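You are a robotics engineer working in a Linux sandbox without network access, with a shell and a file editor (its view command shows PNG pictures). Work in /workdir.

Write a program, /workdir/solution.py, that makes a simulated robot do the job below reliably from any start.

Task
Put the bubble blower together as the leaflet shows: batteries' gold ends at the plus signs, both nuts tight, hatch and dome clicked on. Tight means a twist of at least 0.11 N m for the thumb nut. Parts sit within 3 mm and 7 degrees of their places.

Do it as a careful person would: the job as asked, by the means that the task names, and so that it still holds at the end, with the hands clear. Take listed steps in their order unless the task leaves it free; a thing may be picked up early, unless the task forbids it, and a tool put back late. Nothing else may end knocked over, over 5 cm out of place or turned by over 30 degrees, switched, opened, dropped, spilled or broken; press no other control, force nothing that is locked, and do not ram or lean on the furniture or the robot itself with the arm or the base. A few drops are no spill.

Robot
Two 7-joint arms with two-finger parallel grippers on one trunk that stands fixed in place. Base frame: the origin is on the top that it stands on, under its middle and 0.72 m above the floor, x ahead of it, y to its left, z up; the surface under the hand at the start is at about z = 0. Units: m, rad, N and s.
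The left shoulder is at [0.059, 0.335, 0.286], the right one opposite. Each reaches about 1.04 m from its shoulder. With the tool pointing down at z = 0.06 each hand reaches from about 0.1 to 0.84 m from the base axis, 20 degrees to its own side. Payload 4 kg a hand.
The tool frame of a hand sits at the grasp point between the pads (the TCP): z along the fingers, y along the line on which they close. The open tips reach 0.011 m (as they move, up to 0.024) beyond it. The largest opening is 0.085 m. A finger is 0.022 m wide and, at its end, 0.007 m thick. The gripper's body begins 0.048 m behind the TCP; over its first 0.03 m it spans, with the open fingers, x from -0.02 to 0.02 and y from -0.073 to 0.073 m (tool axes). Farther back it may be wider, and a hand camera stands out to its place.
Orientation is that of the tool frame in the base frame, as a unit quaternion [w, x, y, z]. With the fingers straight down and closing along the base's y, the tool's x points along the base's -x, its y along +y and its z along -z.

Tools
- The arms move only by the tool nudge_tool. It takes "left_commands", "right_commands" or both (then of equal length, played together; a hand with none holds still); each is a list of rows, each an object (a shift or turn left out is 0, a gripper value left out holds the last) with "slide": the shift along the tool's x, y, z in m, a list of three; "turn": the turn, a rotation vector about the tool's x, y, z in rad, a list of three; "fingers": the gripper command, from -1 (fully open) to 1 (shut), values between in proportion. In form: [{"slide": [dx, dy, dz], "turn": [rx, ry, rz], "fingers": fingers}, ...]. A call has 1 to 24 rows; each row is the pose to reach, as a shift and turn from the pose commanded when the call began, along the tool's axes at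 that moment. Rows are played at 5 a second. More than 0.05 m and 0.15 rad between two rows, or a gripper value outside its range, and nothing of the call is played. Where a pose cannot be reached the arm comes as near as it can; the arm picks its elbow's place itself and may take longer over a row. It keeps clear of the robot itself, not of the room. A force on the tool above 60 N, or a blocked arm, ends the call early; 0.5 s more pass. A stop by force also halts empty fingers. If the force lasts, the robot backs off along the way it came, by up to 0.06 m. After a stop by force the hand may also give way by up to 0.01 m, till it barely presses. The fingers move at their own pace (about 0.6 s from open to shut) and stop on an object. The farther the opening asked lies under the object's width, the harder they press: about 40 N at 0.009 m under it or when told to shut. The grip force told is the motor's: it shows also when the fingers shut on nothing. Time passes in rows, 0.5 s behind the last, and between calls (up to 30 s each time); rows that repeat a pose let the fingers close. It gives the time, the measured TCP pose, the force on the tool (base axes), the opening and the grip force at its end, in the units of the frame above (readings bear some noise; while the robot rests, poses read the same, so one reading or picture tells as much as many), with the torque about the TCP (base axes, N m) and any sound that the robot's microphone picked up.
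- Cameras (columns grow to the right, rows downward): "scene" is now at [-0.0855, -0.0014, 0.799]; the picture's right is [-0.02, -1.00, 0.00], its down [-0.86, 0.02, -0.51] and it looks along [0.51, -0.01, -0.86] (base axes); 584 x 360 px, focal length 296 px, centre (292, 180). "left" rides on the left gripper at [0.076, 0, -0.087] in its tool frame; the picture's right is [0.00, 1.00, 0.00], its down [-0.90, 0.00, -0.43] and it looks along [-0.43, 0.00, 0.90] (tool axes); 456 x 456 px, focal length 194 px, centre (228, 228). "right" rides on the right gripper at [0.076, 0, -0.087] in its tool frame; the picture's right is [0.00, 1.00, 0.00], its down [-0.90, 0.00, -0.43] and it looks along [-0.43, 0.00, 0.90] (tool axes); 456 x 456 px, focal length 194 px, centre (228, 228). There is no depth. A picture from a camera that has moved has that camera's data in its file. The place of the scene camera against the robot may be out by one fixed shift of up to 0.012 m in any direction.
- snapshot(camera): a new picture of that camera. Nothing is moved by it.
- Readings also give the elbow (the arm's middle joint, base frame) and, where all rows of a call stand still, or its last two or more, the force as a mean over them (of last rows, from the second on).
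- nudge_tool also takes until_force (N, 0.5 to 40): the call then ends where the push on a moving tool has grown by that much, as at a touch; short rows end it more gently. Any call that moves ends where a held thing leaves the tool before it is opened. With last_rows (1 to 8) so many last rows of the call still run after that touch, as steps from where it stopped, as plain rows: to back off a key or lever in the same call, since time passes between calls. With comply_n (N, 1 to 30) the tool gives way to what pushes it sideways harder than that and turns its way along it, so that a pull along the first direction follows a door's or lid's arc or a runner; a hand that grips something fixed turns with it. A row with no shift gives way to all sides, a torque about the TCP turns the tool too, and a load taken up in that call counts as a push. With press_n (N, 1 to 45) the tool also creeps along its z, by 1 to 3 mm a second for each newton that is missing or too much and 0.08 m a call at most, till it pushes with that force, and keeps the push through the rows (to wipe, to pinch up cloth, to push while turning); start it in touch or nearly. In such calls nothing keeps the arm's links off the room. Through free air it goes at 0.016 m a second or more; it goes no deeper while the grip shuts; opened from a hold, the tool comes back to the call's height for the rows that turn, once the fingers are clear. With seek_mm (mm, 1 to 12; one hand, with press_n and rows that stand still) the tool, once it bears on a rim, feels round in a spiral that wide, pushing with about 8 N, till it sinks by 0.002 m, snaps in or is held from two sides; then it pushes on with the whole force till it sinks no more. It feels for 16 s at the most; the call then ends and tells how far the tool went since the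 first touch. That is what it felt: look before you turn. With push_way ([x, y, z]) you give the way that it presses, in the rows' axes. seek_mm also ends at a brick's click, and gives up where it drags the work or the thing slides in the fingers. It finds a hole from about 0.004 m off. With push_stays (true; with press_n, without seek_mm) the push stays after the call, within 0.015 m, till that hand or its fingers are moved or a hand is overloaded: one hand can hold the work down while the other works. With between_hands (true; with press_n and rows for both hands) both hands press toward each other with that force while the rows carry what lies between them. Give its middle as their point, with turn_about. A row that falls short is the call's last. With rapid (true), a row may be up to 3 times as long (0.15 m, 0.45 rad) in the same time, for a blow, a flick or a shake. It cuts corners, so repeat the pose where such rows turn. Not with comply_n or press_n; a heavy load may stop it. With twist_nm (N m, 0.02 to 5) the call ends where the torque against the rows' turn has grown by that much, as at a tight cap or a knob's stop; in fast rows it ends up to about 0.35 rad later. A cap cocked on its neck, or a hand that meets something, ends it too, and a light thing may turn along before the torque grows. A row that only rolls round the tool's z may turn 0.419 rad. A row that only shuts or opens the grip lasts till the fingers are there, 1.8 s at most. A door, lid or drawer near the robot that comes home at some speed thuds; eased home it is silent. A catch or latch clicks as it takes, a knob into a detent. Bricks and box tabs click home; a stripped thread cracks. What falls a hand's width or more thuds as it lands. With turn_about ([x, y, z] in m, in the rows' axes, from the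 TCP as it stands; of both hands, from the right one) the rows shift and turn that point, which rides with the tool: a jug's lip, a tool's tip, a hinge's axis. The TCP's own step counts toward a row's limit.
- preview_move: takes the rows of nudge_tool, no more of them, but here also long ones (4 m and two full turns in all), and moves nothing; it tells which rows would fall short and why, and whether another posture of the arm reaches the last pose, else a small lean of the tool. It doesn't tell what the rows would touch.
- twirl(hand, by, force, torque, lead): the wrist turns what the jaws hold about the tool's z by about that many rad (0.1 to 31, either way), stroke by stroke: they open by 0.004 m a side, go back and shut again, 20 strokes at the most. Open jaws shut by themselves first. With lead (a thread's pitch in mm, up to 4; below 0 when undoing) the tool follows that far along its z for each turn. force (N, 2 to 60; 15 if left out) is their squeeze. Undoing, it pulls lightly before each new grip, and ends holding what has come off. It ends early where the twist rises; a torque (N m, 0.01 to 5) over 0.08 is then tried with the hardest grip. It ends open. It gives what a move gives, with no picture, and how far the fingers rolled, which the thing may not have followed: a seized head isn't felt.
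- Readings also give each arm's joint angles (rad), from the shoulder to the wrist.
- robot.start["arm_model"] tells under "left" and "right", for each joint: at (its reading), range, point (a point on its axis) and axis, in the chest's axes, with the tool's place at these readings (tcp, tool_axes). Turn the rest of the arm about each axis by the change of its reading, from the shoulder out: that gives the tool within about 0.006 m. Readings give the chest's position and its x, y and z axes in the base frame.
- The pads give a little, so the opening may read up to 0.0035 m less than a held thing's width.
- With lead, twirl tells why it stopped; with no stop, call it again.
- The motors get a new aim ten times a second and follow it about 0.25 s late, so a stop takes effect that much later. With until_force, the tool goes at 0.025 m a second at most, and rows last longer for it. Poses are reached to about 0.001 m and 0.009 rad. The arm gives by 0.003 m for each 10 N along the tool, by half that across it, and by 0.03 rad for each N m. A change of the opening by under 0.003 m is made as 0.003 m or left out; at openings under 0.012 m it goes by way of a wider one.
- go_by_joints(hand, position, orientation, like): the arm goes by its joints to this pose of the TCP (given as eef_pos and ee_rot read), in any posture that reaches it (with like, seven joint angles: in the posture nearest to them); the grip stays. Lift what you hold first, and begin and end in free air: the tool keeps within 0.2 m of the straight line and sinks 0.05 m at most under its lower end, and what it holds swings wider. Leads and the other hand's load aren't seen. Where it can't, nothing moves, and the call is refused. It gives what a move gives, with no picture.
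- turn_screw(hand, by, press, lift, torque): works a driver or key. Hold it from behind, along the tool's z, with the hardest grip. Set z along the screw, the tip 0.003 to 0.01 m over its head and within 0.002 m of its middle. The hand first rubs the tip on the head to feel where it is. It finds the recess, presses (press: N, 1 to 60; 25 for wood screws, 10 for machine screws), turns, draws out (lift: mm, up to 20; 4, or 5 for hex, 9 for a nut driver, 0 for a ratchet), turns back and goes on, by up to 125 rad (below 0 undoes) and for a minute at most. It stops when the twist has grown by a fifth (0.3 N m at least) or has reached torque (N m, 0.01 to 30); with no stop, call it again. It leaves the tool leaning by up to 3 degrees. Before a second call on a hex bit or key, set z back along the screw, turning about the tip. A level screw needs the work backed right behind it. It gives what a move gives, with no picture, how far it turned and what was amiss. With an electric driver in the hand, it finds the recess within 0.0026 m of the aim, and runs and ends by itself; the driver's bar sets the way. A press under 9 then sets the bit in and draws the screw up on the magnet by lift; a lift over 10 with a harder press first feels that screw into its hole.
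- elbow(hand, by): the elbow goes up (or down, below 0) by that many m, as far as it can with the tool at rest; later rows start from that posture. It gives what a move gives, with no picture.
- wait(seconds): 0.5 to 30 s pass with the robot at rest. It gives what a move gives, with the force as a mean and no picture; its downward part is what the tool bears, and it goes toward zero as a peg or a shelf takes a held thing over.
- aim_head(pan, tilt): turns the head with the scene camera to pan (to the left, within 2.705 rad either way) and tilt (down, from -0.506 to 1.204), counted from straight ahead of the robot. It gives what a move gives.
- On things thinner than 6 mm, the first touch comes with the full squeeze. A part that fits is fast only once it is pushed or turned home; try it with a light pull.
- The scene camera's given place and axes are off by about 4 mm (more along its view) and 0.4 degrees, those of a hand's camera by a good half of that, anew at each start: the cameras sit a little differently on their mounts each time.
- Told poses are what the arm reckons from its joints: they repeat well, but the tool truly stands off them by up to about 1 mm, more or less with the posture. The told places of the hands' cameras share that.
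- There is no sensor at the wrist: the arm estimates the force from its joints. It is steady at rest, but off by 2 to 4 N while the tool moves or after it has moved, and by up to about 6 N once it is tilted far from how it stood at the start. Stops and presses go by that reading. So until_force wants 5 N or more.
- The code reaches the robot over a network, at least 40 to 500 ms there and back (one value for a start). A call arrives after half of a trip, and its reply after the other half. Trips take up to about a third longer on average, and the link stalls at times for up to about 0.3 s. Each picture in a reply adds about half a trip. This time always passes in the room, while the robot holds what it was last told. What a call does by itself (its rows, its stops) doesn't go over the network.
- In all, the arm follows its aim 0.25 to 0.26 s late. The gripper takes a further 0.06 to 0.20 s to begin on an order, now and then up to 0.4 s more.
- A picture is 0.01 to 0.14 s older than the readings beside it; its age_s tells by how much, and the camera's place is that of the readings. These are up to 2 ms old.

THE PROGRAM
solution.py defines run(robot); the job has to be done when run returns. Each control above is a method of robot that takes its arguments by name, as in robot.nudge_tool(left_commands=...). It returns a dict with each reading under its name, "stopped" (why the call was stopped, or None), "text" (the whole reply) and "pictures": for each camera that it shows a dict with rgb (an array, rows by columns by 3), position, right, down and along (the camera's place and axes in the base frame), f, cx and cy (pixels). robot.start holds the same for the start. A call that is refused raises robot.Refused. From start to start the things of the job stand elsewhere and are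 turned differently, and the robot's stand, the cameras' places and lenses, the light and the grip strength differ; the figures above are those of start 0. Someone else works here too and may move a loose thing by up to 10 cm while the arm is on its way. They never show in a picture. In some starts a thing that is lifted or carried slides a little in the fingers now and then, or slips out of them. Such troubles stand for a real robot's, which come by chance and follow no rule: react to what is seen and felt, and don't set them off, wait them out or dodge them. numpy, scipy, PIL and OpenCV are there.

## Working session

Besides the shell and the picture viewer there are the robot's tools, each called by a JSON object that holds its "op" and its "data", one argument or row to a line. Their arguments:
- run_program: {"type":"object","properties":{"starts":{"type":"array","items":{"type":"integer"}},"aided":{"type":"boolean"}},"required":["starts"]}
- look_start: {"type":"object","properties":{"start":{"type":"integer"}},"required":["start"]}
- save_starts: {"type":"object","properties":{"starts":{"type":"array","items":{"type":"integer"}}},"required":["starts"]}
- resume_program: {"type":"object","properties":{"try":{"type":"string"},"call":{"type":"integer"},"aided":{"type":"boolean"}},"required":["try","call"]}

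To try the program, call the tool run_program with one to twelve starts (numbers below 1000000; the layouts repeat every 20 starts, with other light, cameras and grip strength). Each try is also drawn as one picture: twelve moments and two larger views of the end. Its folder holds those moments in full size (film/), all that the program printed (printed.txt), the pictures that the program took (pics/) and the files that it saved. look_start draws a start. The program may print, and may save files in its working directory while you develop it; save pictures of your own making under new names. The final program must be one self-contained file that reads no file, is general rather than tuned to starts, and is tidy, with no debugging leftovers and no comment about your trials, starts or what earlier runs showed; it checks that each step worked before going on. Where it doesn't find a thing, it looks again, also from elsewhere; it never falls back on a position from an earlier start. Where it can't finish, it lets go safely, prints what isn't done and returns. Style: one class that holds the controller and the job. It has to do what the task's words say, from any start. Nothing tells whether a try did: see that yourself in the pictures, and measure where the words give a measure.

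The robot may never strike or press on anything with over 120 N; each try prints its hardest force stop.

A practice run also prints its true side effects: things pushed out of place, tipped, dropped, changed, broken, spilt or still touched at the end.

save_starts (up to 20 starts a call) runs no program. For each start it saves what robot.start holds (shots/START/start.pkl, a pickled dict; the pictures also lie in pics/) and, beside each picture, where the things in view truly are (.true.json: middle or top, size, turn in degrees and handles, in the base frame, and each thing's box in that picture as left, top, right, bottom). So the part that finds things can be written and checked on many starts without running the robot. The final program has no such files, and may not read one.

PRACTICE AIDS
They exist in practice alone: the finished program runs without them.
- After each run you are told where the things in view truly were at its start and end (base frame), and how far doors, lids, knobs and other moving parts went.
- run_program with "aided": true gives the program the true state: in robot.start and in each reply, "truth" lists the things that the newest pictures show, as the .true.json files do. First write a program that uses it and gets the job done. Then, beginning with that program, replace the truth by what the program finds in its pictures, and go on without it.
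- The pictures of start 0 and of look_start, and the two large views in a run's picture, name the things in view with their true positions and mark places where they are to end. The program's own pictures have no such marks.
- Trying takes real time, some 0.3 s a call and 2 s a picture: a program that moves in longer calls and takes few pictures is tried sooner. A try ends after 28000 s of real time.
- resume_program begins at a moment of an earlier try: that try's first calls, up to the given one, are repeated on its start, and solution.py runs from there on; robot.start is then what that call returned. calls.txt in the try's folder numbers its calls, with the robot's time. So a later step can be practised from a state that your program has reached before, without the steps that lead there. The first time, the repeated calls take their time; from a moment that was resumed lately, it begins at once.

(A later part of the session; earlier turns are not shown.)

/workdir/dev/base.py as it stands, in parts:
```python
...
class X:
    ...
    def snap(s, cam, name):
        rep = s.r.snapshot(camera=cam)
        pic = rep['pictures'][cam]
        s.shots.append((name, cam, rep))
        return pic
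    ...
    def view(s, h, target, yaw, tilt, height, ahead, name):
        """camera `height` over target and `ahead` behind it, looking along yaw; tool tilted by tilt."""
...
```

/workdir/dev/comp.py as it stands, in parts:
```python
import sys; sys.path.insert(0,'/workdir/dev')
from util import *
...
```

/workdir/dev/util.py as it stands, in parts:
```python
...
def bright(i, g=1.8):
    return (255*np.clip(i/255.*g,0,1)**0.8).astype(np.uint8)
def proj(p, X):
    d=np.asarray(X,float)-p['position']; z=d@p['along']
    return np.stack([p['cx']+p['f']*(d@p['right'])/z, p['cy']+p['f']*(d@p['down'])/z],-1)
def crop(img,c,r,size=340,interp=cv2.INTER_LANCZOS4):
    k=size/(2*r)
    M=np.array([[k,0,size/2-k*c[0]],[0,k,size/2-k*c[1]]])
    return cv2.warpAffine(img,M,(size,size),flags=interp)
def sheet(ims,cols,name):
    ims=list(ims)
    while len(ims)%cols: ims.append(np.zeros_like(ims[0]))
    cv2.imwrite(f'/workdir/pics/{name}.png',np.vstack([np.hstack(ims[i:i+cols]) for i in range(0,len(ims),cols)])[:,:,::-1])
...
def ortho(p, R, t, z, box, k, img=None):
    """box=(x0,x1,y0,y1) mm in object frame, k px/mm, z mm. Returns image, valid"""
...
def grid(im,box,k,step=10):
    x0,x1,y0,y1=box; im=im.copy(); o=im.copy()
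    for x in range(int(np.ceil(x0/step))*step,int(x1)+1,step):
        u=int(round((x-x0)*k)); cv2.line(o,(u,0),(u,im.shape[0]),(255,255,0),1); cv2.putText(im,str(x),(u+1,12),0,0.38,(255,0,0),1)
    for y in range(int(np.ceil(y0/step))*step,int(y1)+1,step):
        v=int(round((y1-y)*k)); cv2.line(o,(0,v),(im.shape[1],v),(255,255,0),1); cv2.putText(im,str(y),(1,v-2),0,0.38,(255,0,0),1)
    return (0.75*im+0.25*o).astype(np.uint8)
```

View /workdir/pics/p1.png

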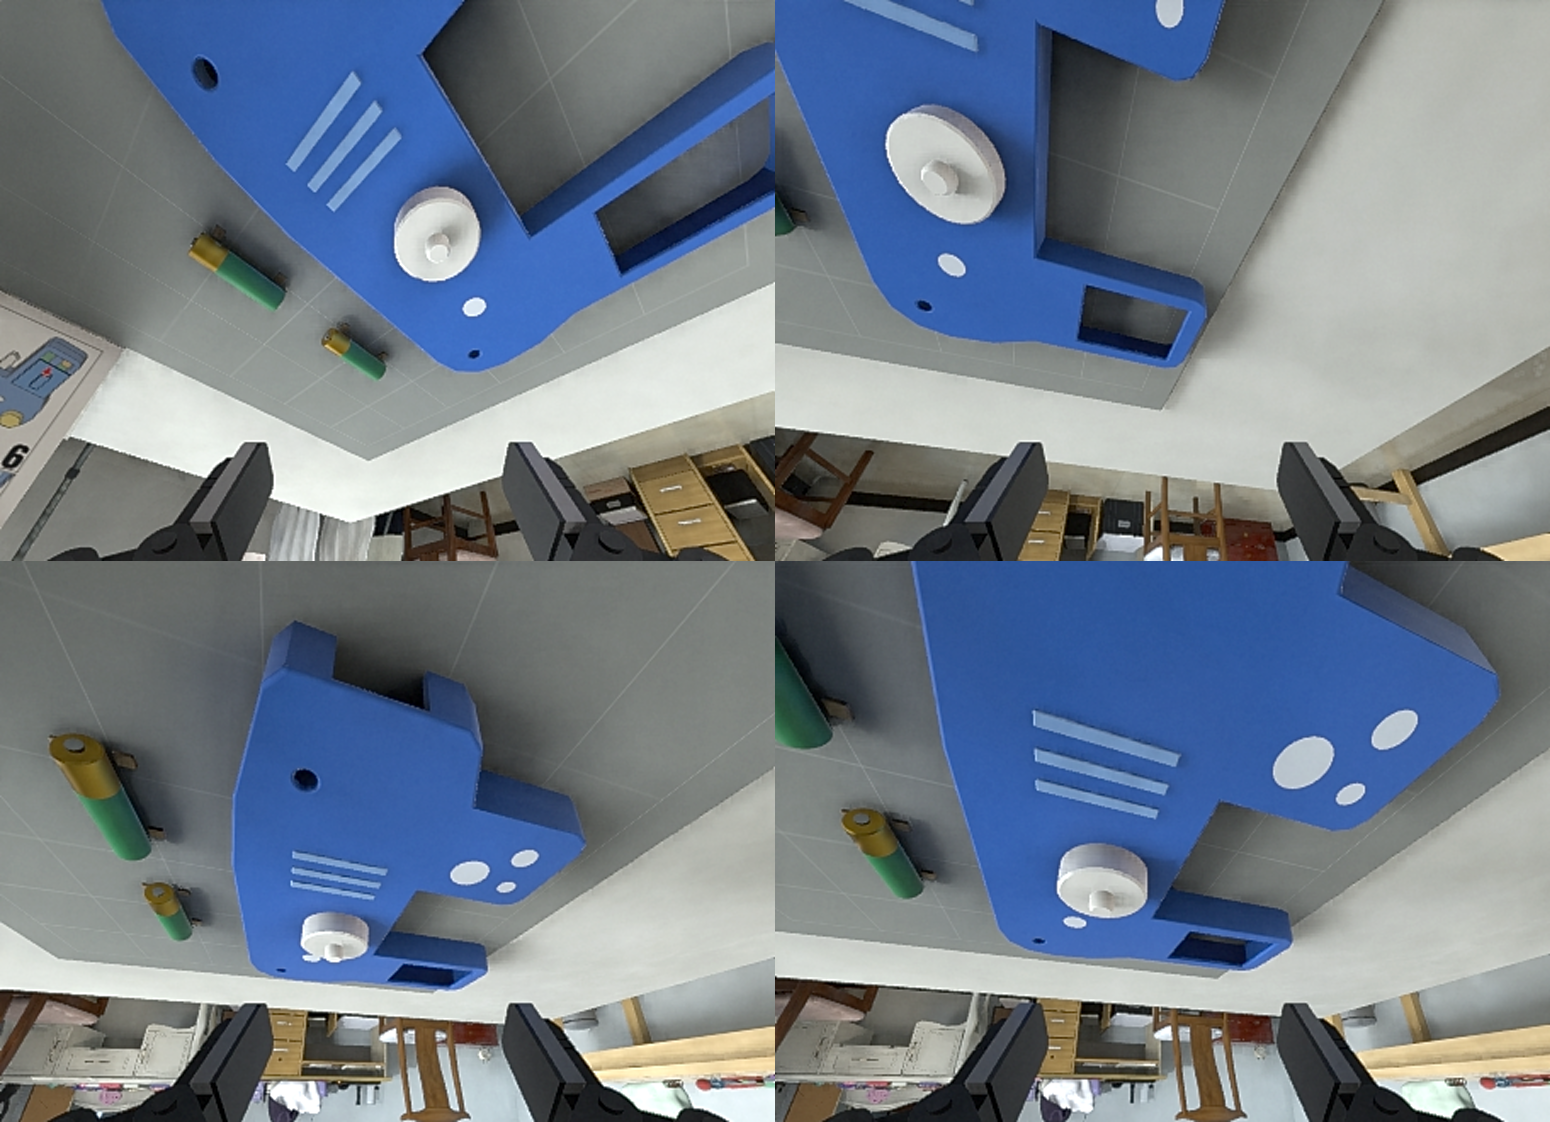

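View /workdir/pics/p2.png

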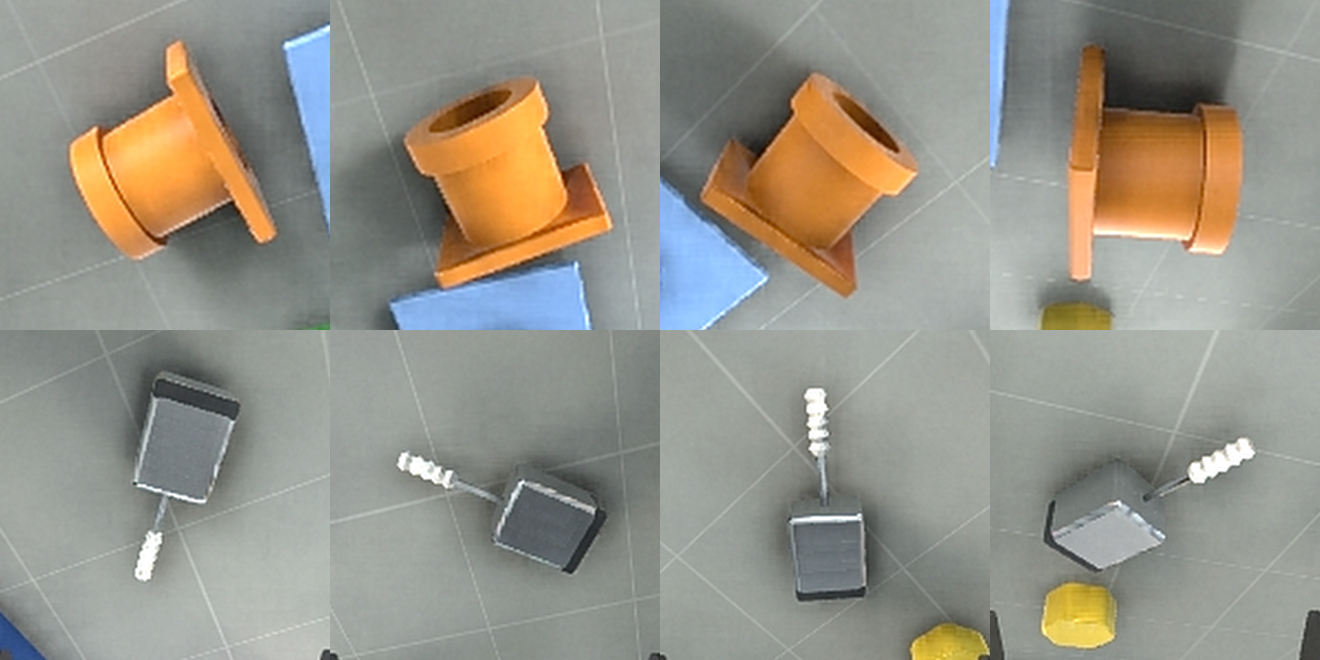

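```bash
cd /workdir
cat > dev/geo.py <<'EOF'
import itertools
import math
from types import SimpleNamespace as Bag

import cv2
import numpy as np
from scipy.spatial.transform import Rotation

MM = 0.001
DEG = math.pi / 180


# ---------------------------------------------------------------- poses (4 x 4 matrices, m)

def shift(x=0.0, y=0.0, z=0.0):
    pose = np.eye(4)
    pose[:3, 3] = x, y, z
    return pose


def spin(x=0.0, y=0.0, z=0.0):
    """The turn by a rotation vector."""
    pose = np.eye(4)
    pose[:3, :3] = cv2.Rodrigues(np.array([x, y, z], float))[0]
    return pose


def inverse(pose):
    back = np.eye(4)
    back[:3, :3] = pose[:3, :3].T
    back[:3, 3] = -pose[:3, :3].T @ pose[:3, 3]
    return back


def apply(pose, points):
    return np.asarray(points, float) @ pose[:3, :3].T + pose[:3, 3]


def turn_of(pose):
    return Rotation.from_matrix(pose[:3, :3]).as_rotvec()


def step_of(pose):
    """A pose as six numbers: its shift and its rotation vector."""
    return np.r_[pose[:3, 3], turn_of(pose)]


def stepped(step):
    return shift(*step[:3]) @ spin(*step[3:])


def yaw_of(pose):
    return math.atan2(pose[1, 0] - pose[0, 1], pose[0, 0] + pose[1, 1])


def tilt_of(pose):
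    return math.acos(min(1.0, max(-1.0, pose[2, 2])))


def wrap(angle, period=2 * math.pi):
    return (angle + period / 2) % period - period / 2


def unit(vectors):
    return vectors / (np.linalg.norm(vectors, axis=-1, keepdims=True) + 1e-12)


# ---------------------------------------------------------------- solids (given in mm)

def ring(radius, count=24, x=0.0, y=0.0, phase=0.0):
    angles = phase + np.arange(count) * 2 * math.pi / count
    return np.column_stack([x + radius * np.cos(angles), y + radius * np.sin(angles)])


def rect(width, depth, x=0.0, y=0.0):
    return np.array([[-1, -1], [1, -1], [1, 1], [-1, 1]]) * [width / 2, depth / 2] + [x, y]


def grown(outline, by):
    """A counter-clockwise outline with each of its sides moved outward."""
    outline = np.asarray(outline, float)
    sides = unit(np.roll(outline, -1, 0) - outline)
    after = np.column_stack([sides[:, 1], -sides[:, 0]])
    before = np.roll(after, 1, 0)
    return outline + by * (after + before) / (1 + (after * before).sum(1))[:, None]


def sweep(outline, profile, paint, capped=True, place=None):
    """The solid made by running a profile of (outward offset, height) round an outline."""
    count = len(outline)
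    corners = np.vstack([np.column_stack([grown(outline, by), np.full(count, z)]) for by, z in profile])
    faces = [[k + i, k + (i + 1) % count, k + count + (i + 1) % count, k + count + i]
             for k in range(0, len(corners) - count, count) for i in range(count)]
    if capped:
        faces += [list(range(count))[::-1], list(range(len(corners) - count, len(corners)))]
    return corners if place is None else apply(place, corners), faces, paint


def prism(outline, low, high, paint, place=None):
    return sweep(outline, [(0, low), (0, high)], paint, place=place)


def patch(outline, height, paint, place=None):
    """A flat mark that lies on a face."""
    corners = np.column_stack([outline, np.full(len(outline), height + 0.05)])
    return corners if place is None else apply(place, corners), [list(range(len(outline)))], paint


def build(solids):
    """Joins solids into a mesh (m) with its faces' normals and paints, and its edges."""
    corners, faces, paints, count = [], [], [], 0
    for points, loops, paint in solids:
        corners.append(points * MM)
        faces += [np.array(loop) + count for loop in loops]
        paints += [paint] * len(loops)
        count += len(points)
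    corners = np.vstack(corners)
    sides = {}
    for k, face in enumerate(faces):
        for a, b in zip(face, np.roll(face, -1)):
            sides.setdefault((min(a, b), max(a, b)), []).append(k)
    edges = np.array([[a, b, owners[0], owners[-1]] for (a, b), owners in sides.items()])
    normals = unit(np.array([np.cross(corners[f], np.roll(corners[f], -1, 0)).sum(0) for f in faces]))
    bend = (normals[edges[:, 2]] * normals[edges[:, 3]]).sum(1)
    return Bag(corners=corners, faces=faces, normals=normals, paints=np.array(paints, float), edges=edges,
               first=np.array([f[0] for f in faces]), sharp=(bend < 0.8) | (edges[:, 2] == edges[:, 3]))
EOF
cat > dev/see.py <<'EOF'


# ---------------------------------------------------------------- matching meshes to pictures

OPPONENT = np.array([[1 / 3, 1 / 3, 1 / 3], [0.9, -0.9, 0.0], [0.45, 0.45, -0.9]])


def make_view(picture, camera):
    """A white-balanced picture with its camera's pose (x right, y down, z along)."""
    rgb = picture["rgb"].astype(np.float32)
    sample = rgb[::4, ::4].reshape(-1, 3) + 1
    grey = sample[(sample.max(1) < 1.3 * sample.min(1)) & (sample.min(1) > 40) & (sample.max(1) < 250)]
    if len(grey) > 200:
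        rgb = rgb / np.median(grey / grey.mean(1, keepdims=True), 0).astype(np.float32)
    tones = cv2.GaussianBlur(rgb @ OPPONENT.T.astype(np.float32), (0, 0), 0.6)
    return Bag(rgb=rgb, tones=tones, camera=camera, f=picture["f"], size=np.array(rgb.shape[1::-1]),
               centre=np.array([picture["cx"], picture["cy"]]) - 0.5, screens=[])


def to_pixels(view, points):
    """Pixels of points that are given in the camera's frame."""
    return view.centre + view.f * points[..., :2] / np.maximum(points[..., 2:], 1e-4)


def project(view, points):
    return to_pixels(view, apply(inverse(view.camera), points))


def cast(view, pixels, height):
    """Where the rays through pixels meet a level plane."""
    pixels = np.asarray(pixels, float)
    rays = np.concatenate([(pixels - view.centre) / view.f, np.ones(pixels.shape[:-1] + (1,))], -1)
    rays = rays @ view.camera[:3, :3].T
    return view.camera[:3, 3] + rays * ((height - view.camera[2, 3]) / np.minimum(rays[..., 2:], -1e-3))


def look_up(image, pixels):
    pixels = pixels.astype(np.float32)
    return cv2.remap(image, pixels[..., 0], pixels[..., 1], cv2.INTER_LINEAR, borderMode=cv2.BORDER_REPLICATE)


def clipped(polygon, near=0.01):
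    """The part of a polygon (camera's frame) that lies in front of the lens."""
    kept = []
    for a, b in zip(polygon, np.roll(polygon, -1, 0)):
        if a[2] >= near:
            kept.append(a)
        if (a[2] >= near) != (b[2] >= near):
            kept.append(a + (b - a) * (near - a[2]) / (b[2] - a[2]))
    return np.array(kept).reshape(-1, 3)


def render(view, things, zoom=2):
    """Face numbers and inverse depths of (mesh, pose) pairs, in a window round the first of them."""
    to_camera = inverse(view.camera)
    span = to_pixels(view, apply(to_camera @ things[0][1], things[0][0].corners))
    low = np.clip(np.floor(span.min(0)) - 3, 0, view.size - 1)
    size = ((np.clip(np.ceil(span.max(0)) + 4, low + 1, view.size) - low) * zoom).astype(int)
    numbers = np.full(size[::-1], -1, np.int32)
    nearness = np.zeros(size[::-1], np.float32)
    across, down = [((low[k] + np.arange(size[k]) / zoom - view.centre[k]) / view.f).astype(np.float32) for k in (0, 1)]
    count = 0
    for mesh, pose in things:
        seen = to_camera @ pose
        corners, normals = apply(seen, mesh.corners), mesh.normals @ seen[:3, :3].T
        pixels = (to_pixels(view, corners) - low) * zoom
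        offsets = (normals * corners[mesh.first]).sum(1)
        behind = corners[:, 2].min() < 0.01
        hidden = not behind and ((pixels.max(0) < 0).any() or (pixels.min(0) > size).any())
        for k in [] if hidden else np.flatnonzero(offsets < -1e-5):
            polygon = pixels[mesh.faces[k]]
            if behind:
                polygon = (to_pixels(view, clipped(corners[mesh.faces[k]])) - low) * zoom
                if len(polygon) < 3:
                    continue
            polygon = np.round(polygon * 16).astype(np.int32)
            x, y, w, h = cv2.boundingRect(polygon)
            x0, y0, x1, y1 = max(x >> 4, 0), max(y >> 4, 0), min((x + w >> 4) + 2, size[0]), min((y + h >> 4) + 2, size[1])
            if x0 >= x1 or y0 >= y1:
                continue
            mask = cv2.fillPoly(np.zeros((y1 - y0, x1 - x0), np.uint8), [polygon - (x0 * 16, y0 * 16)], 1, shift=4)
            a, b, c = (normals[k] / offsets[k]).tolist()
            plane = np.minimum(a * across[x0:x1] + (b * down[y0:y1, None] + c),
                               1 / max(corners[mesh.faces[k], 2].min(), 0.01))
            front = (mask > 0) & (plane > nearness[y0:y1, x0:x1])
            nearness[y0:y1, x0:x1][front] = plane[front]
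            numbers[y0:y1, x0:x1][front] = count + k
        count += len(mesh.faces)
    return Bag(numbers=numbers, nearness=nearness, low=low, zoom=zoom,
               paints=np.vstack([mesh.paints for mesh, _ in things] + [[0, 0, 0]]),
               normals=np.vstack([mesh.normals @ pose[:3, :3].T for mesh, pose in things] + [[0, 0, 0]]))


def edge_marks(view, mesh, pose, others=(), spacing=2.0):
    """Points on the mesh's visible edges, their directions, and the change of colour expected across them."""
    seen = inverse(view.camera) @ pose
    corners = apply(seen, mesh.corners)
    front = ((mesh.normals @ seen[:3, :3].T) * corners[mesh.first]).sum(1) < 0
    one, two = front[mesh.edges[:, 2]], front[mesh.edges[:, 3]]
    edges = mesh.edges[(one != two) | (one & mesh.sharp)]
    ends = to_pixels(view, corners)[edges[:, :2]]
    lengths = np.minimum(np.linalg.norm(ends[:, 1] - ends[:, 0], axis=1), 600)
    counts = np.where(lengths > 0.8, np.maximum(1, np.round(lengths / spacing)), 0).astype(int)
    which = np.repeat(np.arange(len(edges)), counts)
    share = (np.arange(len(which)) - np.repeat(np.cumsum(counts) - counts, counts) + 0.5) / counts[which]
    ways = mesh.corners[edges[which, 1]] - mesh.corners[edges[which, 0]]
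    marks = Bag(points=mesh.corners[edges[which, 0]] + share[:, None] * ways, ways=unit(ways),
                edges=edges[which, :2], share=share)
    local, pixels, normals = place_marks(view, marks, pose)
    drawing = render(view, [(mesh, pose), *others, *view.screens])

    def read(image, offset):
        spots = np.round((pixels + offset * normals - drawing.low) * drawing.zoom).astype(int)
        return image[np.clip(spots[:, 1], 0, image.shape[0] - 1), np.clip(spots[:, 0], 0, image.shape[1] - 1)]

    left, right = read(drawing.numbers, -0.8), read(drawing.numbers, 0.8)
    depths = 1 / np.maximum([read(drawing.nearness, offset) for offset in (-0.8, 0.8, -2.5, 2.5)], 1e-3)
    keep = (local[:, 2] > 0.02) & ((pixels > 3) & (pixels < view.size - 4)).all(1)
    keep &= depths[:2].max(0) > local[:, 2] - 0.8 * MM
    keep &= depths.min(0) > local[:, 2] - 8 * MM
    own = len(mesh.faces)
    keep &= ((left >= 0) & (left < own)) | ((right >= 0) & (right < own))
    alike = (drawing.paints[left] == drawing.paints[right]).all(1)
    keep &= ~(alike & ((drawing.normals[left] * drawing.normals[right]).sum(1) > 0.9)
              & (np.abs(depths[0] - depths[1]) < 3 * MM))
    change = (drawing.paints[right] - drawing.paints[left]) @ OPPONENT.T
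    change[(left < 0) | (right < 0), 0] = 0
    marks.change = unit(change) * (np.linalg.norm(change, axis=1, keepdims=True) > 25)
    marks.worth = np.where(alike, 0.4, 1.0) * np.minimum(1, lengths[which] / spacing)
    return Bag(**{name: values[keep] for name, values in vars(marks).items()})


def place_marks(view, marks, pose):
    """The marks in the camera's frame, their pixels, and their edges' normals in the picture."""
    seen = inverse(view.camera) @ pose
    local = apply(seen, marks.points)
    pixels = to_pixels(view, local)
    along = unit(to_pixels(view, local + 1e-4 * marks.ways @ seen[:3, :3].T) - pixels)
    return local, pixels, np.column_stack([along[:, 1], -along[:, 0]])


def edge_profiles(view, marks, pixels, normals, reach):
    """How strong a fitting edge is at half-pixel steps across each mark."""
    offsets = np.arange(-2 * reach - 2, 2 * reach + 3) / 2
    spots = pixels[:, None] + offsets[:, None] * normals[:, None]
    aside = 0.7 * normals[:, None, ::-1] * [1, -1]
    tones = (look_up(view.tones, spots + aside) + look_up(view.tones, spots - aside)) / 2
    slopes = (tones[:, 2:] - tones[:, :-2]) / (tones[:, :, 0].mean(1) + 15)[:, None, None]
    sizes = np.linalg.norm(slopes, axis=2)
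    agreement = (slopes * marks.change[:, None]).sum(2) / (sizes + 1e-6)
    return offsets[1:-1], sizes * np.where(marks.change.any(1)[:, None], np.clip(0.4 + 1.5 * agreement, 0, 1), 1)


def edge_peaks(view, marks, pose, reach):
    """Candidate edges across each mark, and how the marks move with a step of the pose."""
    local, pixels, normals = place_marks(view, marks, pose)
    offsets, strength = edge_profiles(view, marks, pixels, normals, reach)
    before, at, after = strength[:, :-2], strength[:, 1:-1], strength[:, 2:]
    places = offsets[1:-1] + 0.25 * np.clip((after - before) / np.maximum(2 * at - before - after, 1e-6), -1, 1)
    weights = ((at > before) & (at >= after)) * at ** 2 / (at ** 2 + 0.06 ** 2)
    pull = np.column_stack([normals, -(normals * local[:, :2]).sum(1) / local[:, 2]]) * (view.f / local[:, 2:])
    own_pull = pull @ (inverse(view.camera) @ pose)[:3, :3]
    return Bag(places=places, weights=weights, worth=marks.worth, pull=own_pull,
               by_pose=np.hstack([own_pull, np.cross(marks.points, own_pull)]),
               by_camera=-np.hstack([pull, np.cross(local, pull)]))


def soft_match(peaks, moved, blur):
    """Each mark's weighted offset to the edges near it once it has moved, and the trust in that."""
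    weights = peaks.weights * np.exp(-0.5 * ((peaks.places - moved[:, None]) / blur) ** 2)
    total = weights.sum(1)
    return (weights * peaks.places).sum(1) / (total + 1e-9), peaks.worth * total / (total + 0.15)


def solve_step(blocks, stiffness, error, blurs):
    """The step that lays marks on edges. Blocks are (peaks, Jacobian); a prior pulls the error to zero."""
    step = np.zeros(len(error))
    for blur in blurs:
        matrix, vector = stiffness.copy(), -stiffness @ error
        for peaks, jacobian in blocks:
            offsets, trust = soft_match(peaks, jacobian @ step, blur)
            weighted = jacobian.T * (trust / max(blur, 0.7) ** 2)
            matrix += weighted @ jacobian
            vector += weighted @ offsets
        step = np.linalg.solve(matrix, vector)
    return step, matrix
EOF
cat > dev/pshapes.py <<'EOF'
BLUE, SKY, WHITE, STEEL, BRASS = (30, 60, 135), (90, 120, 165), (185, 185, 185), (120, 120, 126), (150, 110, 25)
PINK, GREEN, PURPLE, TEAL, RED = (175, 90, 130), (40, 110, 45), (95, 70, 155), (30, 110, 100), (140, 28, 32)
YELLOW, ORANGE, BLACK, SLATE, JADE = (160, 135, 28), (165, 85, 28), (25, 25, 27), (68, 68, 73), (38, 118, 70)
GOLD, SOOT = (125, 88, 14), (38, 38, 41)
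ALONG_X = spin(y=math.pi / 2)

def pocket(o, p, lo):
    return sweep(o, [(p['pw'], 2), (p['pw'], p['pz']), (p['pc'], p['pz']), (0, p['pz'] - p['pd']), (0, lo)], SKY, capped=False)

OUT = [(99, 57), (99, 68), (93, 74), (58, 83), (23, 87), (-91, 87), (-109, 82), (-119, 71), (-121, 57), (-119, 30), (-111, 7), (-111, -81), (-104, -87), (-60, -87), (-53, -81), (-53, 7), (-46, 7),
       (-31, 7), (27, 7), (27, -40), (33, -46), (71, -46), (77, -40), (77, 7), (93, 15), (99, 22), (99, 35)]
PB = dict(rim=12, wall=3, floor=2, pw=2.4, pz=10, pc=1.2, pd=2, mx=-64, my=67, mw=27, md=21.5, mz=5, sx=-95.5, sy=27.3, sr=12.8, wx=-64, wy=26.8, ww=13, wd=21,
          px=59, py=22.5, pww=21, pdd=17, tx=52, ty=-19.5, tw=33, td=35, g1=-29, g2=-4, g3=26, gy=47, gr=5.5, gz=10, pr=1.7, ph=22, pt=25, trx=-39, try_=21, trr=5, trz=4, trh=22,
          s1x=-101, s1y=66, s2x=71, s2y=61, str_=4.5, stz=32, sr2=4, sth=44, b1=-94.5, b2=-68.5, by=-47, bz=9, bw=10, bl=50, plus=17, cy=19.5, cx=8.8, ct=2.4, cl=8, cz=19, ky=28, kw=10, kt=2, kz=20,
          nx=87.5, nz=14, ny=46, nin=11, nout=22, nt=2.5, nx2=96, tipx=121, tipw=20)
for i, (x, y) in enumerate(OUT):
    PB[f'x{i}'] = x; PB[f'y{i}'] = y
def body(p):
    o = np.array([(p[f'x{i}'], p[f'y{i}']) for i in range(len(OUT))], float); inner = grown(o, -p['wall'])
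    S = [prism(o, 0, p['floor'], BLUE), prism(rect(p['tipx'] - 99, p['tipw'], (p['tipx'] + 99) / 2, p['ny']), 0, p['floor'], BLUE)]
    for a, b in ((0, 17), (17, 27)):
        S.append(prism(np.vstack([o[a:b], inner[a:b][::-1]]), 0, p['rim'], BLUE))
    S += [pocket(rect(p['mw'], p['md'], p['mx'], p['my']), p, p['mz']), patch(rect(p['mw'], p['md'], p['mx'], p['my']), p['mz'], SKY),
          pocket(ring(p['sr'], 12, p['sx'], p['sy']), p, 2), pocket(rect(p['ww'], p['wd'], p['wx'], p['wy']), p, 2),
          pocket(rect(p['pww'], p['pdd'], p['px'], p['py']), p, 2), pocket(rect(p['tw'], p['td'], p['tx'], p['ty']), p, 2)]
    for x in (p['g1'], p['g2'], p['g3']):
        S += [prism(ring(p['gr'], 16, x, p['gy']), 2, p['gz'], SKY), sweep(ring(p['pr'], 12, x, p['gy']), [(0, p['gz']), (0, p['ph']), (-1, p['pt'])], STEEL)]
    S += [prism(ring(p['trr'], 16, p['trx'], p['try_']), 2, p['trz'], SKY), sweep(ring(p['pr'], 12, p['trx'], p['try_']), [(0, p['trz']), (0, p['trh']), (-1, p['trh'] + 3)], STEEL)]
    for x, y in ((p['s1x'], p['s1y']), (p['s2x'], p['s2y'])):
        S += [prism(ring(p['str_'], 16, x, y), 2, p['stz'], SKY), sweep(ring(p['sr2'], 16, x, y), [(0, p['stz']), (0, p['sth']), (-1.5, p['sth'] + 2)], WHITE)]
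    for x, e in ((p['b1'], -1), (p['b2'], 1)):
        S += [prism(rect(p['bw'], p['bl'], x, p['by']), 2, p['bz'], SKY), patch(rect(8, 2, x, p['by'] + e * p['plus']), p['bz'], WHITE), patch(rect(2, 8, x, p['by'] + e * p['plus']), p['bz'], WHITE)]
        S += [prism(rect(p['ct'], p['cl'], x + a * p['cx'], p['by'] + b * p['cy']), 2, p['cz'], SKY) for a in (-1, 1) for b in (-1, 1)]
        S += [prism(rect(p['kw'], p['kt'], x, p['by'] + b * p['ky']), 2, p['kz'], BRASS if b == e else STEEL) for b in (-1, 1)]
    for e in (-1, 1):
        L = np.array([(p['nx'], p['nin']), (p['nx'] + p['nt'], p['nin']), (p['nx'] + p['nt'], p['nout'] - p['nt']), (p['nx2'], p['nout'] - p['nt']), (p['nx2'], p['nout']), (p['nx'], p['nout'])], float)
        S.append(prism((L * [1, e] + [0, p['ny']])[::e], 2, p['nz'], SKY))
    return S
EOF
cat > dev/shapefit.py <<'EOF'
import sys, pickle, re; sys.path.insert(0,'/workdir/dev')
for f in ('geo','see','pshapes'): exec(open(f'/workdir/dev/{f}.py').read())
from util import bright, crop, sheet
def told(p):
    T=np.eye(4); A=np.column_stack([p['right'],p['down'],p['along']]); u,_,vt=np.linalg.svd(A); T[:3,:3]=u@vt; T[:3,3]=p['position']; return T
FING=build([prism(rect(30,60,0,e*68),-70,14,BLACK) for e in (-1,1)]+[prism(rect(40,150),-120,-45,BLACK)])
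NOM=np.eye(4); NOM[:3,:3]=np.array([[0,1,0],[-0.902,0,-0.4317],[-0.4317,0,0.902]]).T; NOM[:3,3]=[0.076,0,-0.087]
def load(run,pat,mount=np.zeros(6)):
    out=[]
    for n,c,r in pickle.load(open(f'/workdir/runs/{run}/shots.pkl','rb')):
        if re.fullmatch(pat,n):
            p=r['pictures'][c]; v=make_view(p,told(p)@stepped(mount)); v.told=told(p); v.name=n; v.screens=[(FING,v.told@inverse(NOM))]; v.jit=np.zeros(6); out.append(v)
    return out
def overlay(v,mesh,T,k=3,g=1.8,others=(),r=None,size=None):
    m=edge_marks(v,mesh,T,others,1.0); _,px,_=place_marks(v,m,T)
    if not len(px): px=np.array([[228,228.]])
    c=(px.min(0)+px.max(0))/2; r=r or (px.max(0)-px.min(0)).max()/2+6; size=size or int(2*r*k)
    im=crop(bright(v.rgb,g),c,r,size,cv2.INTER_CUBIC)
    for q in (px-c)*size/(2*r)+size/2:
        cv2.circle(im,(int(round(q[0])),int(round(q[1]))),0,(255,255,0) if mesh.paints[0][2]>mesh.paints[0][0] else (0,255,255),-1)
    return im
def shapefit(fn,p,groups,sched,free=None,psig=2.0,msig=1.0,jit=1.0,p0=None,verbose=True):
    """groups: Bag(views,T,T0,sig(6),mount(6))"""
    p=dict(p); p0=dict(p0 or p); keys=[k for k in p if free is None or k in free]
    for reach,blurs,shape in sched:
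        mesh=build(fn(p)); D=[]
        for k in keys:
            q=dict(p); q[k]+=0.01; D.append((np.vstack([s[0] for s in fn(q)])*MM-mesh.corners)/0.01)
        D=np.array(D).reshape(len(keys),len(mesh.corners),3)
        n=len(keys)+sum(12+6*len(g.views) for g in groups); sig=[psig if shape else 1e-3]*len(keys); err=[(p[k]-p0[k])*shape for k in keys]; blocks=[]; o=len(keys)
        for g in groups:
            sig+=list(g.sig)+[2e-3*msig]*3+[0.004*msig]*3; err+=list(step_of(inverse(g.T0)@g.T))+list(g.mount-getattr(g,'mount0',0)); o0=o; o+=12
            for v in g.views:
                v.camera=v.told@stepped(g.mount)@stepped(v.jit)
                m=edge_marks(v,mesh,g.T); sig+=[5e-5*jit]*3+[1e-4*jit]*3; err+=list(v.jit)
                if len(m.share)>5:
                    pk=edge_peaks(v,m,g.T,reach); J=np.zeros((len(m.share),n))
                    d=D[:,m.edges[:,0]]*(1-m.share)[:,None]+D[:,m.edges[:,1]]*m.share[:,None]
                    J[:,:len(keys)]=(d*pk.pull).sum(2).T; J[:,o0:o0+6]=pk.by_pose; J[:,o0+6:o0+12]=pk.by_camera; J[:,o:o+6]=pk.by_camera
                    blocks.append((pk,J))
                o+=6
        st,M=solve_step(blocks,np.diag(1/np.array(sig)**2),np.array(err),blurs)
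        for i,k in enumerate(keys): p[k]+=st[i]
        o=len(keys)
        for g in groups:
            g.T=g.T@stepped(st[o:o+6]); g.mount=g.mount+st[o+6:o+12]; o+=12
            for v in g.views:
                v.jit=v.jit+st[o:o+6]; o+=6; v.camera=v.told@stepped(g.mount)@stepped(v.jit)
        tr=[soft_match(pk,J@st,0.5) for pk,J in blocks]
        q=sum(t.sum() for _,t in tr)/sum(pk.worth.sum() for pk,_ in blocks)
    if verbose: print('quality',round(q,3))
    return p
def group(run,pat,x,y,z,yaw,mount=np.zeros(6),sig=None):
    T=shift(x,y,z)@spin(z=yaw*DEG)
    return Bag(views=load(run,pat),T=T,T0=T.copy(),sig=sig or [1e-3,1e-3,1e-5,1e-5,1e-5,0.02],mount=np.array(mount))
def show(p): print(', '.join(f'{k}={v:.1f}' for k,v in p.items()))
def showg(G):
    for g in G: print('pose',np.round(g.T[:3,3]*1000,2),round(yaw_of(g.T)/DEG,2),'mount',np.round(g.mount[:3]*1000,2),np.round(g.mount[3:]/DEG,2),'jit',np.round(np.std([v.jit[:3] for v in g.views],0)*1000,2))
EOF
cat > dev/f_body.py <<'EOF'
exec(open('/workdir/dev/shapefit.py').read())
import time; t=time.time()
G=[group('004_start0',r'b\d+|all\d',0.576,0.087,0.006,63,np.load('/workdir/dev/m004.npy')),group('006_start16',r'body\d',0.535,0.066,0.006,99)]
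p=shapefit(body,PB,G,[(8,[4,4,3,3,2,2],0),(5,[2,2,1.5,1.5,1,1],0),(5,[1.5,1.5,1,1,1],1),(4,[1.2,1,1,0.8,0.8],1),(3,[0.8,0.8,0.6,0.6],1)],jit=2)
show(p); showg(G); print(time.time()-t)
pickle.dump((p,[(g.T,g.mount,[v.jit for v in g.views]) for g in G]),open('/workdir/dev/body.pkl','wb'))
mesh=build(body(p))
sheet([overlay(v,mesh,g.T,size=760) for g,v in [(G[0],G[0].views[1]),(G[0],G[0].views[4]),(G[1],G[1].views[0]),(G[1],G[1].views[1])]],2,'p1')
EOF
python3 dev/f_body.py
```

```text
quality 0.734
rim=13.8, wall=3.1, floor=0.0, pw=2.5, pz=11.3, pc=1.3, pd=1.5, mx=-64.3, my=67.3, mw=27.6, md=21.6, mz=7.7, sx=-96.1, sy=28.0, sr=12.8, wx=-64.2, wy=27.1, ww=13.0, wd=21.0, px=58.9, py=22.0, pww=21.0, pdd=17.0, tx=51.9, ty=-20.0, tw=32.9, td=34.9, g1=-29.2, g2=-4.1, g3=25.8, gy=46.6, gr=5.6, gz=13.2, pr=2.0, ph=23.3, pt=26.1, trx=-39.2, try_=21.0, trr=5.1, trz=3.2, trh=21.2, s1x=-101.2, s1y=65.1, s2x=70.9, s2y=61.1, str_=4.6, stz=29.9, sr2=3.1, sth=42.6, b1=-95.2, b2=-69.2, by=-47.0, bz=10.3, bw=10.0, bl=51.1, plus=17.0, cy=19.0, cx=8.6, ct=2.2, cl=5.8, cz=17.5, ky=27.1, kw=9.4, kt=2.4, kz=20.0, nx=87.5, nz=13.9, ny=45.1, nin=11.2, nout=21.5, nt=2.8, nx2=95.4, tipx=120.3, tipw=22.3, x0=99.0, y0=57.7, x1=98.8, y1=68.1, x2=93.7, y2=73.2, x3=56.7, y3=83.2, x4=20.7, y4=87.2, x5=-91.0, y5=87.2, x6=-107.4, y6=83.1, x7=-118.3, y7=72.1, x8=-122.3, y8=55.1, x9=-120.3, y9=30.7, x10=-111.3, y10=6.7, x11=-111.3, y11=-78.5, x12=-105.3, y12=-87.2, x13=-61.3, y13=-87.2, x14=-52.9, y14=-80.0, x15=-53.0, y15=6.9, x16=-46.7, y16=6.9, x17=-31.6, y17=6.8, x18=26.6, y18=6.9, x19=26.6, y19=-39.4, x20=33.6, y20=-45.1, x21=70.2, y21=-45.1, x22=76.8, y22=-39.6, x23=77.0, y23=7.0, x24=94.9, y24=15.0, x25=98.8, y25=20.9, x26=99.0, y26=32.5
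pose [576.32  87.43   6.  ] 63.36 mount [ 1.3   1.08 -1.42] [ 0.18 -0.05 -0.27] jit [0.14 0.16 0.19]
pose [534.39  66.92   6.  ] 98.84 mount [-0.24 -2.23  1.44] [-0.14  0.12  0.  ] jit [0.09 0.13 0.27]
18.393913745880127
```

View /workdir/pics/p1.png

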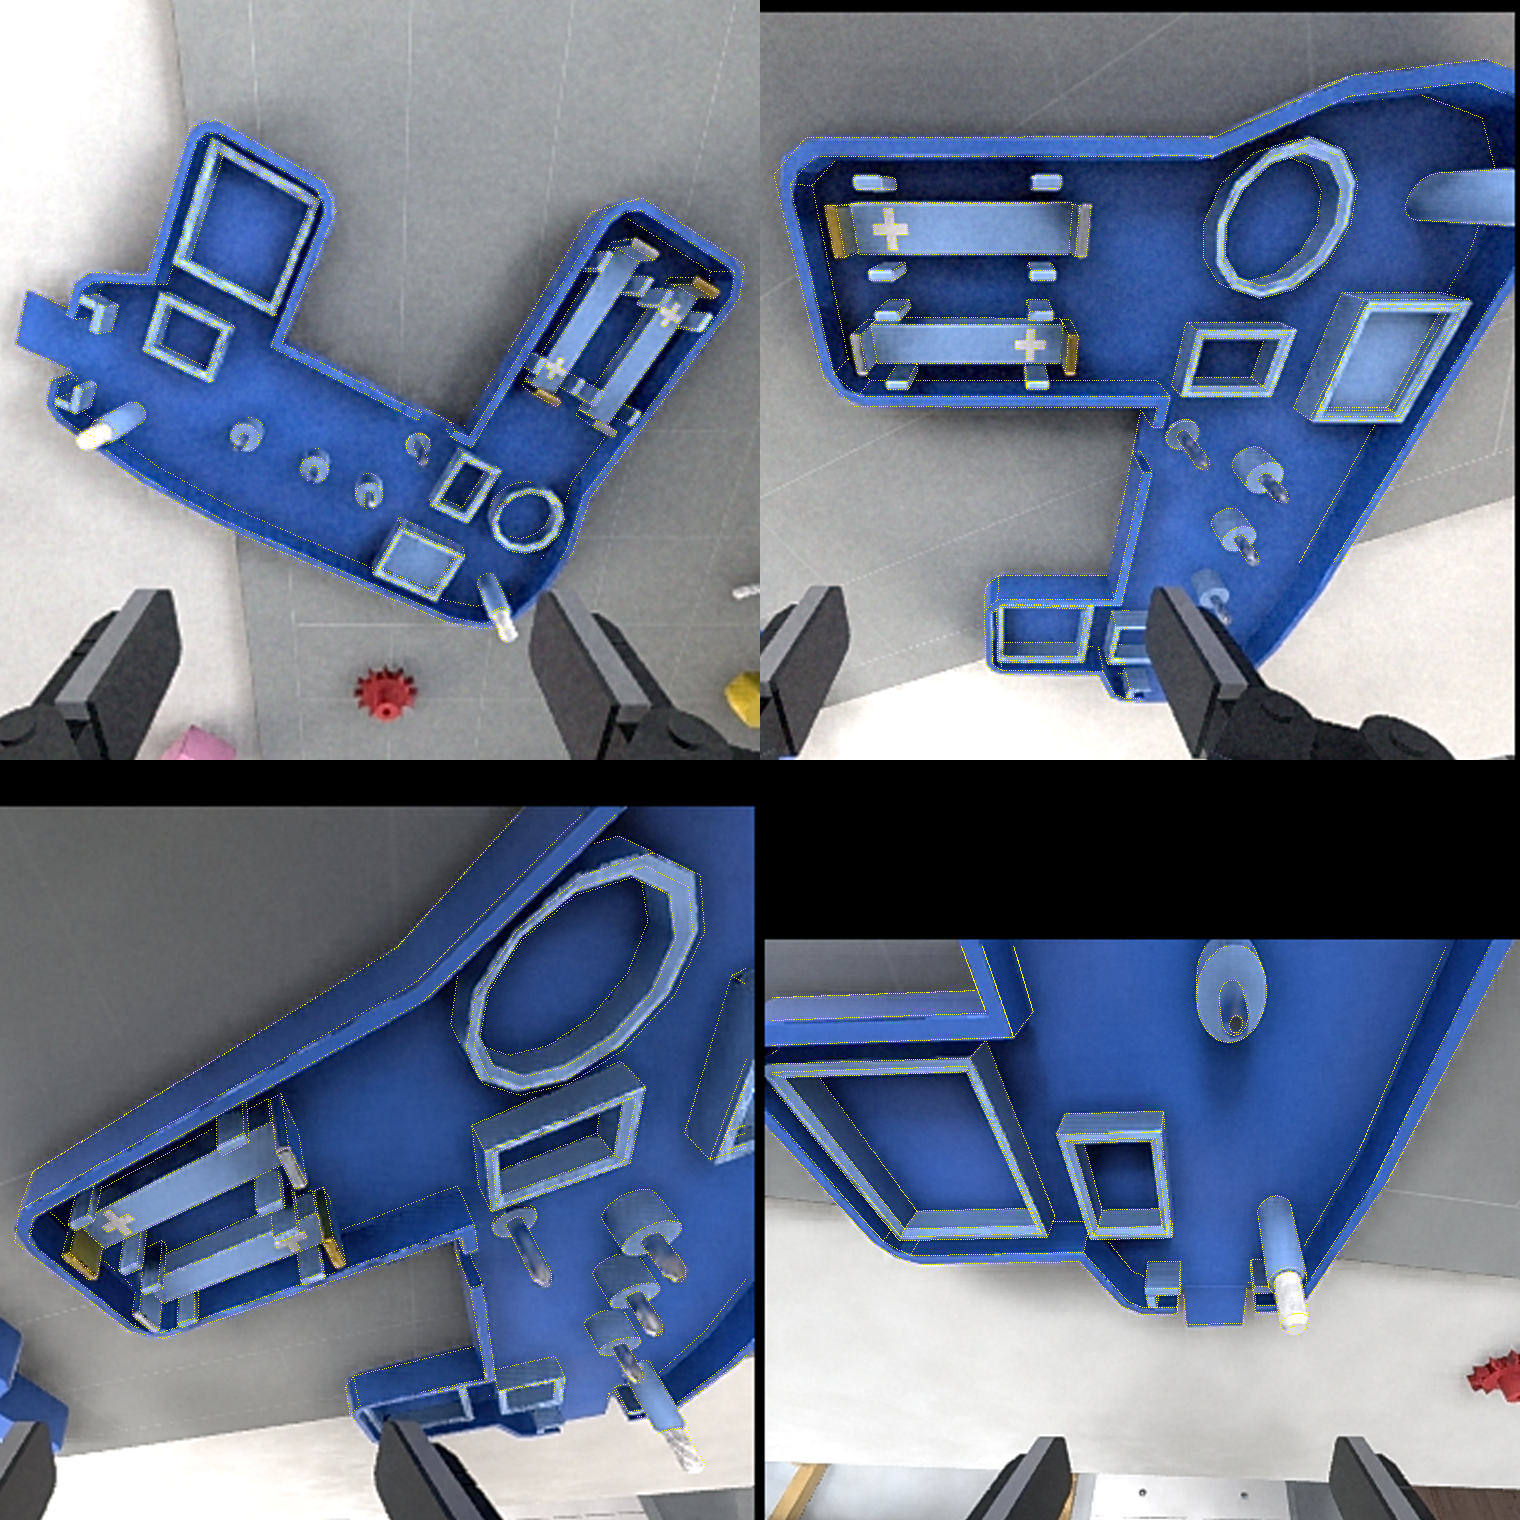

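```bash
cd /workdir; python3 - <<'EOF'
s=open('dev/pshapes.py').read()
s=s.replace("""def pocket(o, p, lo):
    return sweep(o, [(p['pw'], 2), (p['pw'], p['pz']), (p['pc'], p['pz']), (0, p['pz'] - p['pd']), (0, lo)], SKY, capped=False)""",
"""def pocket(o, p, lo, z=None):
    z = z or p['pz']
    return sweep(o, [(p['pw'], p['floor']), (p['pw'], z), (p['pc'], z), (0, z - p['pd']), (0, lo)], SKY, capped=False)""")
s=s.replace("p, p['mz'])","p, p['mz'], p['mpz'])").replace(", p, 2)",", p, p['floor'])").replace("), 2, p[","), p['floor'], p[").replace("[::e], 2, p[","[::e], p['floor'], p[")
s=s.replace("p['sx'], p['sy']), p, p['floor'])","p['sx'], p['sy']), p, p['floor'], p['spz'])")
open('dev/pshapes.py','w').write(s)
EOF
cat > dev/f_body.py <<'EOF'
exec(open('/workdir/dev/shapefit.py').read())
p,gs=pickle.load(open('/workdir/dev/body.pkl','rb'))
p.update(floor=3,mpz=13,spz=11,mz=7,trz=4,gy=47,sr2=3,pr=2)
G=[group('004_start0',r'b\d+|all\d',0.576,0.087,0.006,63,gs[0][1]),group('006_start16',r'body\d',0.535,0.066,0.006,99,gs[1][1]),group('003_start1',r'b\d+|all\d',0.512,0.046,0.006,180)]
for g,(T,m,j) in zip(G,gs): g.T=T
for g in G: g.sig[2]=2e-4
p=shapefit(body,p,G,[(8,[4,4,3,3,2,2],0),(5,[2,2,1.5,1.5,1,1],0),(5,[1.5,1.5,1,1,1],1),(4,[1.2,1,1,0.8,0.8],1),(3,[0.8,0.8,0.6,0.6],1),(3,[0.8,0.6,0.6,0.5],1)],jit=2)
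show(p); showg(G)
pickle.dump((p,[(g.T,g.mount,[v.jit for v in g.views]) for g in G]),open('/workdir/dev/body2.pkl','wb'))
EOF
python3 dev/f_body.py
cat > dev/c_cover.py <<'EOF'
exec(open('/workdir/dev/shapefit.py').read())
from util import ortho, grid
p,gs=pickle.load(open('/workdir/dev/body2.pkl','rb'))
V=load('006_start16',r'cover\d+',gs[1][1])
R=spin(z=math.pi)[:3,:3]; t=np.array([0.793-0.0107,0.046,0.006]); box=(-125,105,-92,92)
acc=0;W=0
for v in V:
    P=dict(position=v.camera[:3,3],right=v.camera[:3,0],down=v.camera[:3,1],along=v.camera[:3,2],f=194,cx=228,cy=228,rgb=v.rgb)
    im,ok,uv=ortho(P,R,t,22,box,5)
    res=np.abs(np.gradient(uv[...,0],axis=0)*np.gradient(uv[...,1],axis=1)-np.gradient(uv[...,0],axis=1)*np.gradient(uv[...,1],axis=0))
    w=ok*(cv2.blur(res,(9,9))*25); acc=acc+im*w[...,None]; W=W+w
sheet([grid(bright(acc/(W[...,None]+1e-9),1.3),box,5)],1,'c1')
EOF
python3 dev/c_cover.py
```

```text
quality 0.763
rim=14.8, wall=3.1, floor=3.3, pw=2.6, pz=12.0, pc=2.7, pd=1.0, mx=-63.9, my=67.0, mw=26.9, md=20.9, mz=9.2, sx=-95.9, sy=28.0, sr=12.7, wx=-63.9, wy=27.0, ww=12.9, wd=20.8, px=59.1, py=22.0, pww=20.8, pdd=16.8, tx=52.1, ty=-19.9, tw=32.7, td=34.7, g1=-28.9, g2=-3.9, g3=26.1, gy=46.5, gr=5.7, gz=14.1, pr=2.0, ph=24.6, pt=27.1, trx=-39.0, try_=21.0, trr=5.1, trz=4.0, trh=22.2, s1x=-100.9, s1y=65.0, s2x=71.1, s2y=61.0, str_=4.6, stz=30.8, sr2=3.2, sth=43.5, b1=-95.0, b2=-68.9, by=-47.0, bz=11.0, bw=10.2, bl=51.1, plus=17.0, cy=19.0, cx=8.6, ct=2.2, cl=5.9, cz=18.3, ky=27.1, kw=9.4, kt=2.6, kz=20.8, nx=87.6, nz=14.9, ny=45.0, nin=11.1, nout=21.5, nt=3.0, nx2=95.7, tipx=119.5, tipw=21.6, x0=99.1, y0=57.5, x1=99.0, y1=68.1, x2=94.0, y2=73.0, x3=57.1, y3=83.0, x4=20.9, y4=87.0, x5=-90.8, y5=87.0, x6=-107.0, y6=83.0, x7=-117.9, y7=72.0, x8=-122.0, y8=54.9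, x9=-119.9, y9=30.9, x10=-111.0, y10=6.9, x11=-110.9, y11=-77.9, x12=-105.6, y12=-87.0, x13=-60.1, y13=-87.1, x14=-52.9, y14=-78.9, x15=-52.9, y15=6.9, x16=-46.4, y16=7.0, x17=-31.5, y17=6.9, x18=27.0, y18=6.9, x19=27.1, y19=-39.4, x20=33.7, y20=-45.0, x21=70.4, y21=-45.0, x22=77.0, y22=-39.5, x23=77.1, y23=7.0, x24=95.1, y24=15.0, x25=99.0, y25=21.0, x26=99.1, y26=32.5, mpz=13.9, spz=10.8
pose [576.17  87.25   6.06] 63.35 mount [ 1.35  1.53 -2.14] [ 0.15 -0.07 -0.29] jit [0.14 0.13 0.16]
pose [534.32  66.7    6.02] 98.81 mount [-0.2  -1.4   0.92] [-0.1   0.11 -0.  ] jit [0.11 0.17 0.2 ]
pose [510.59  46.47   6.03] -179.96 mount [ 3.14 -0.36  2.49] [ 0.12 -0.07  0.13] jit [0.09 0.12 0.1 ]
```

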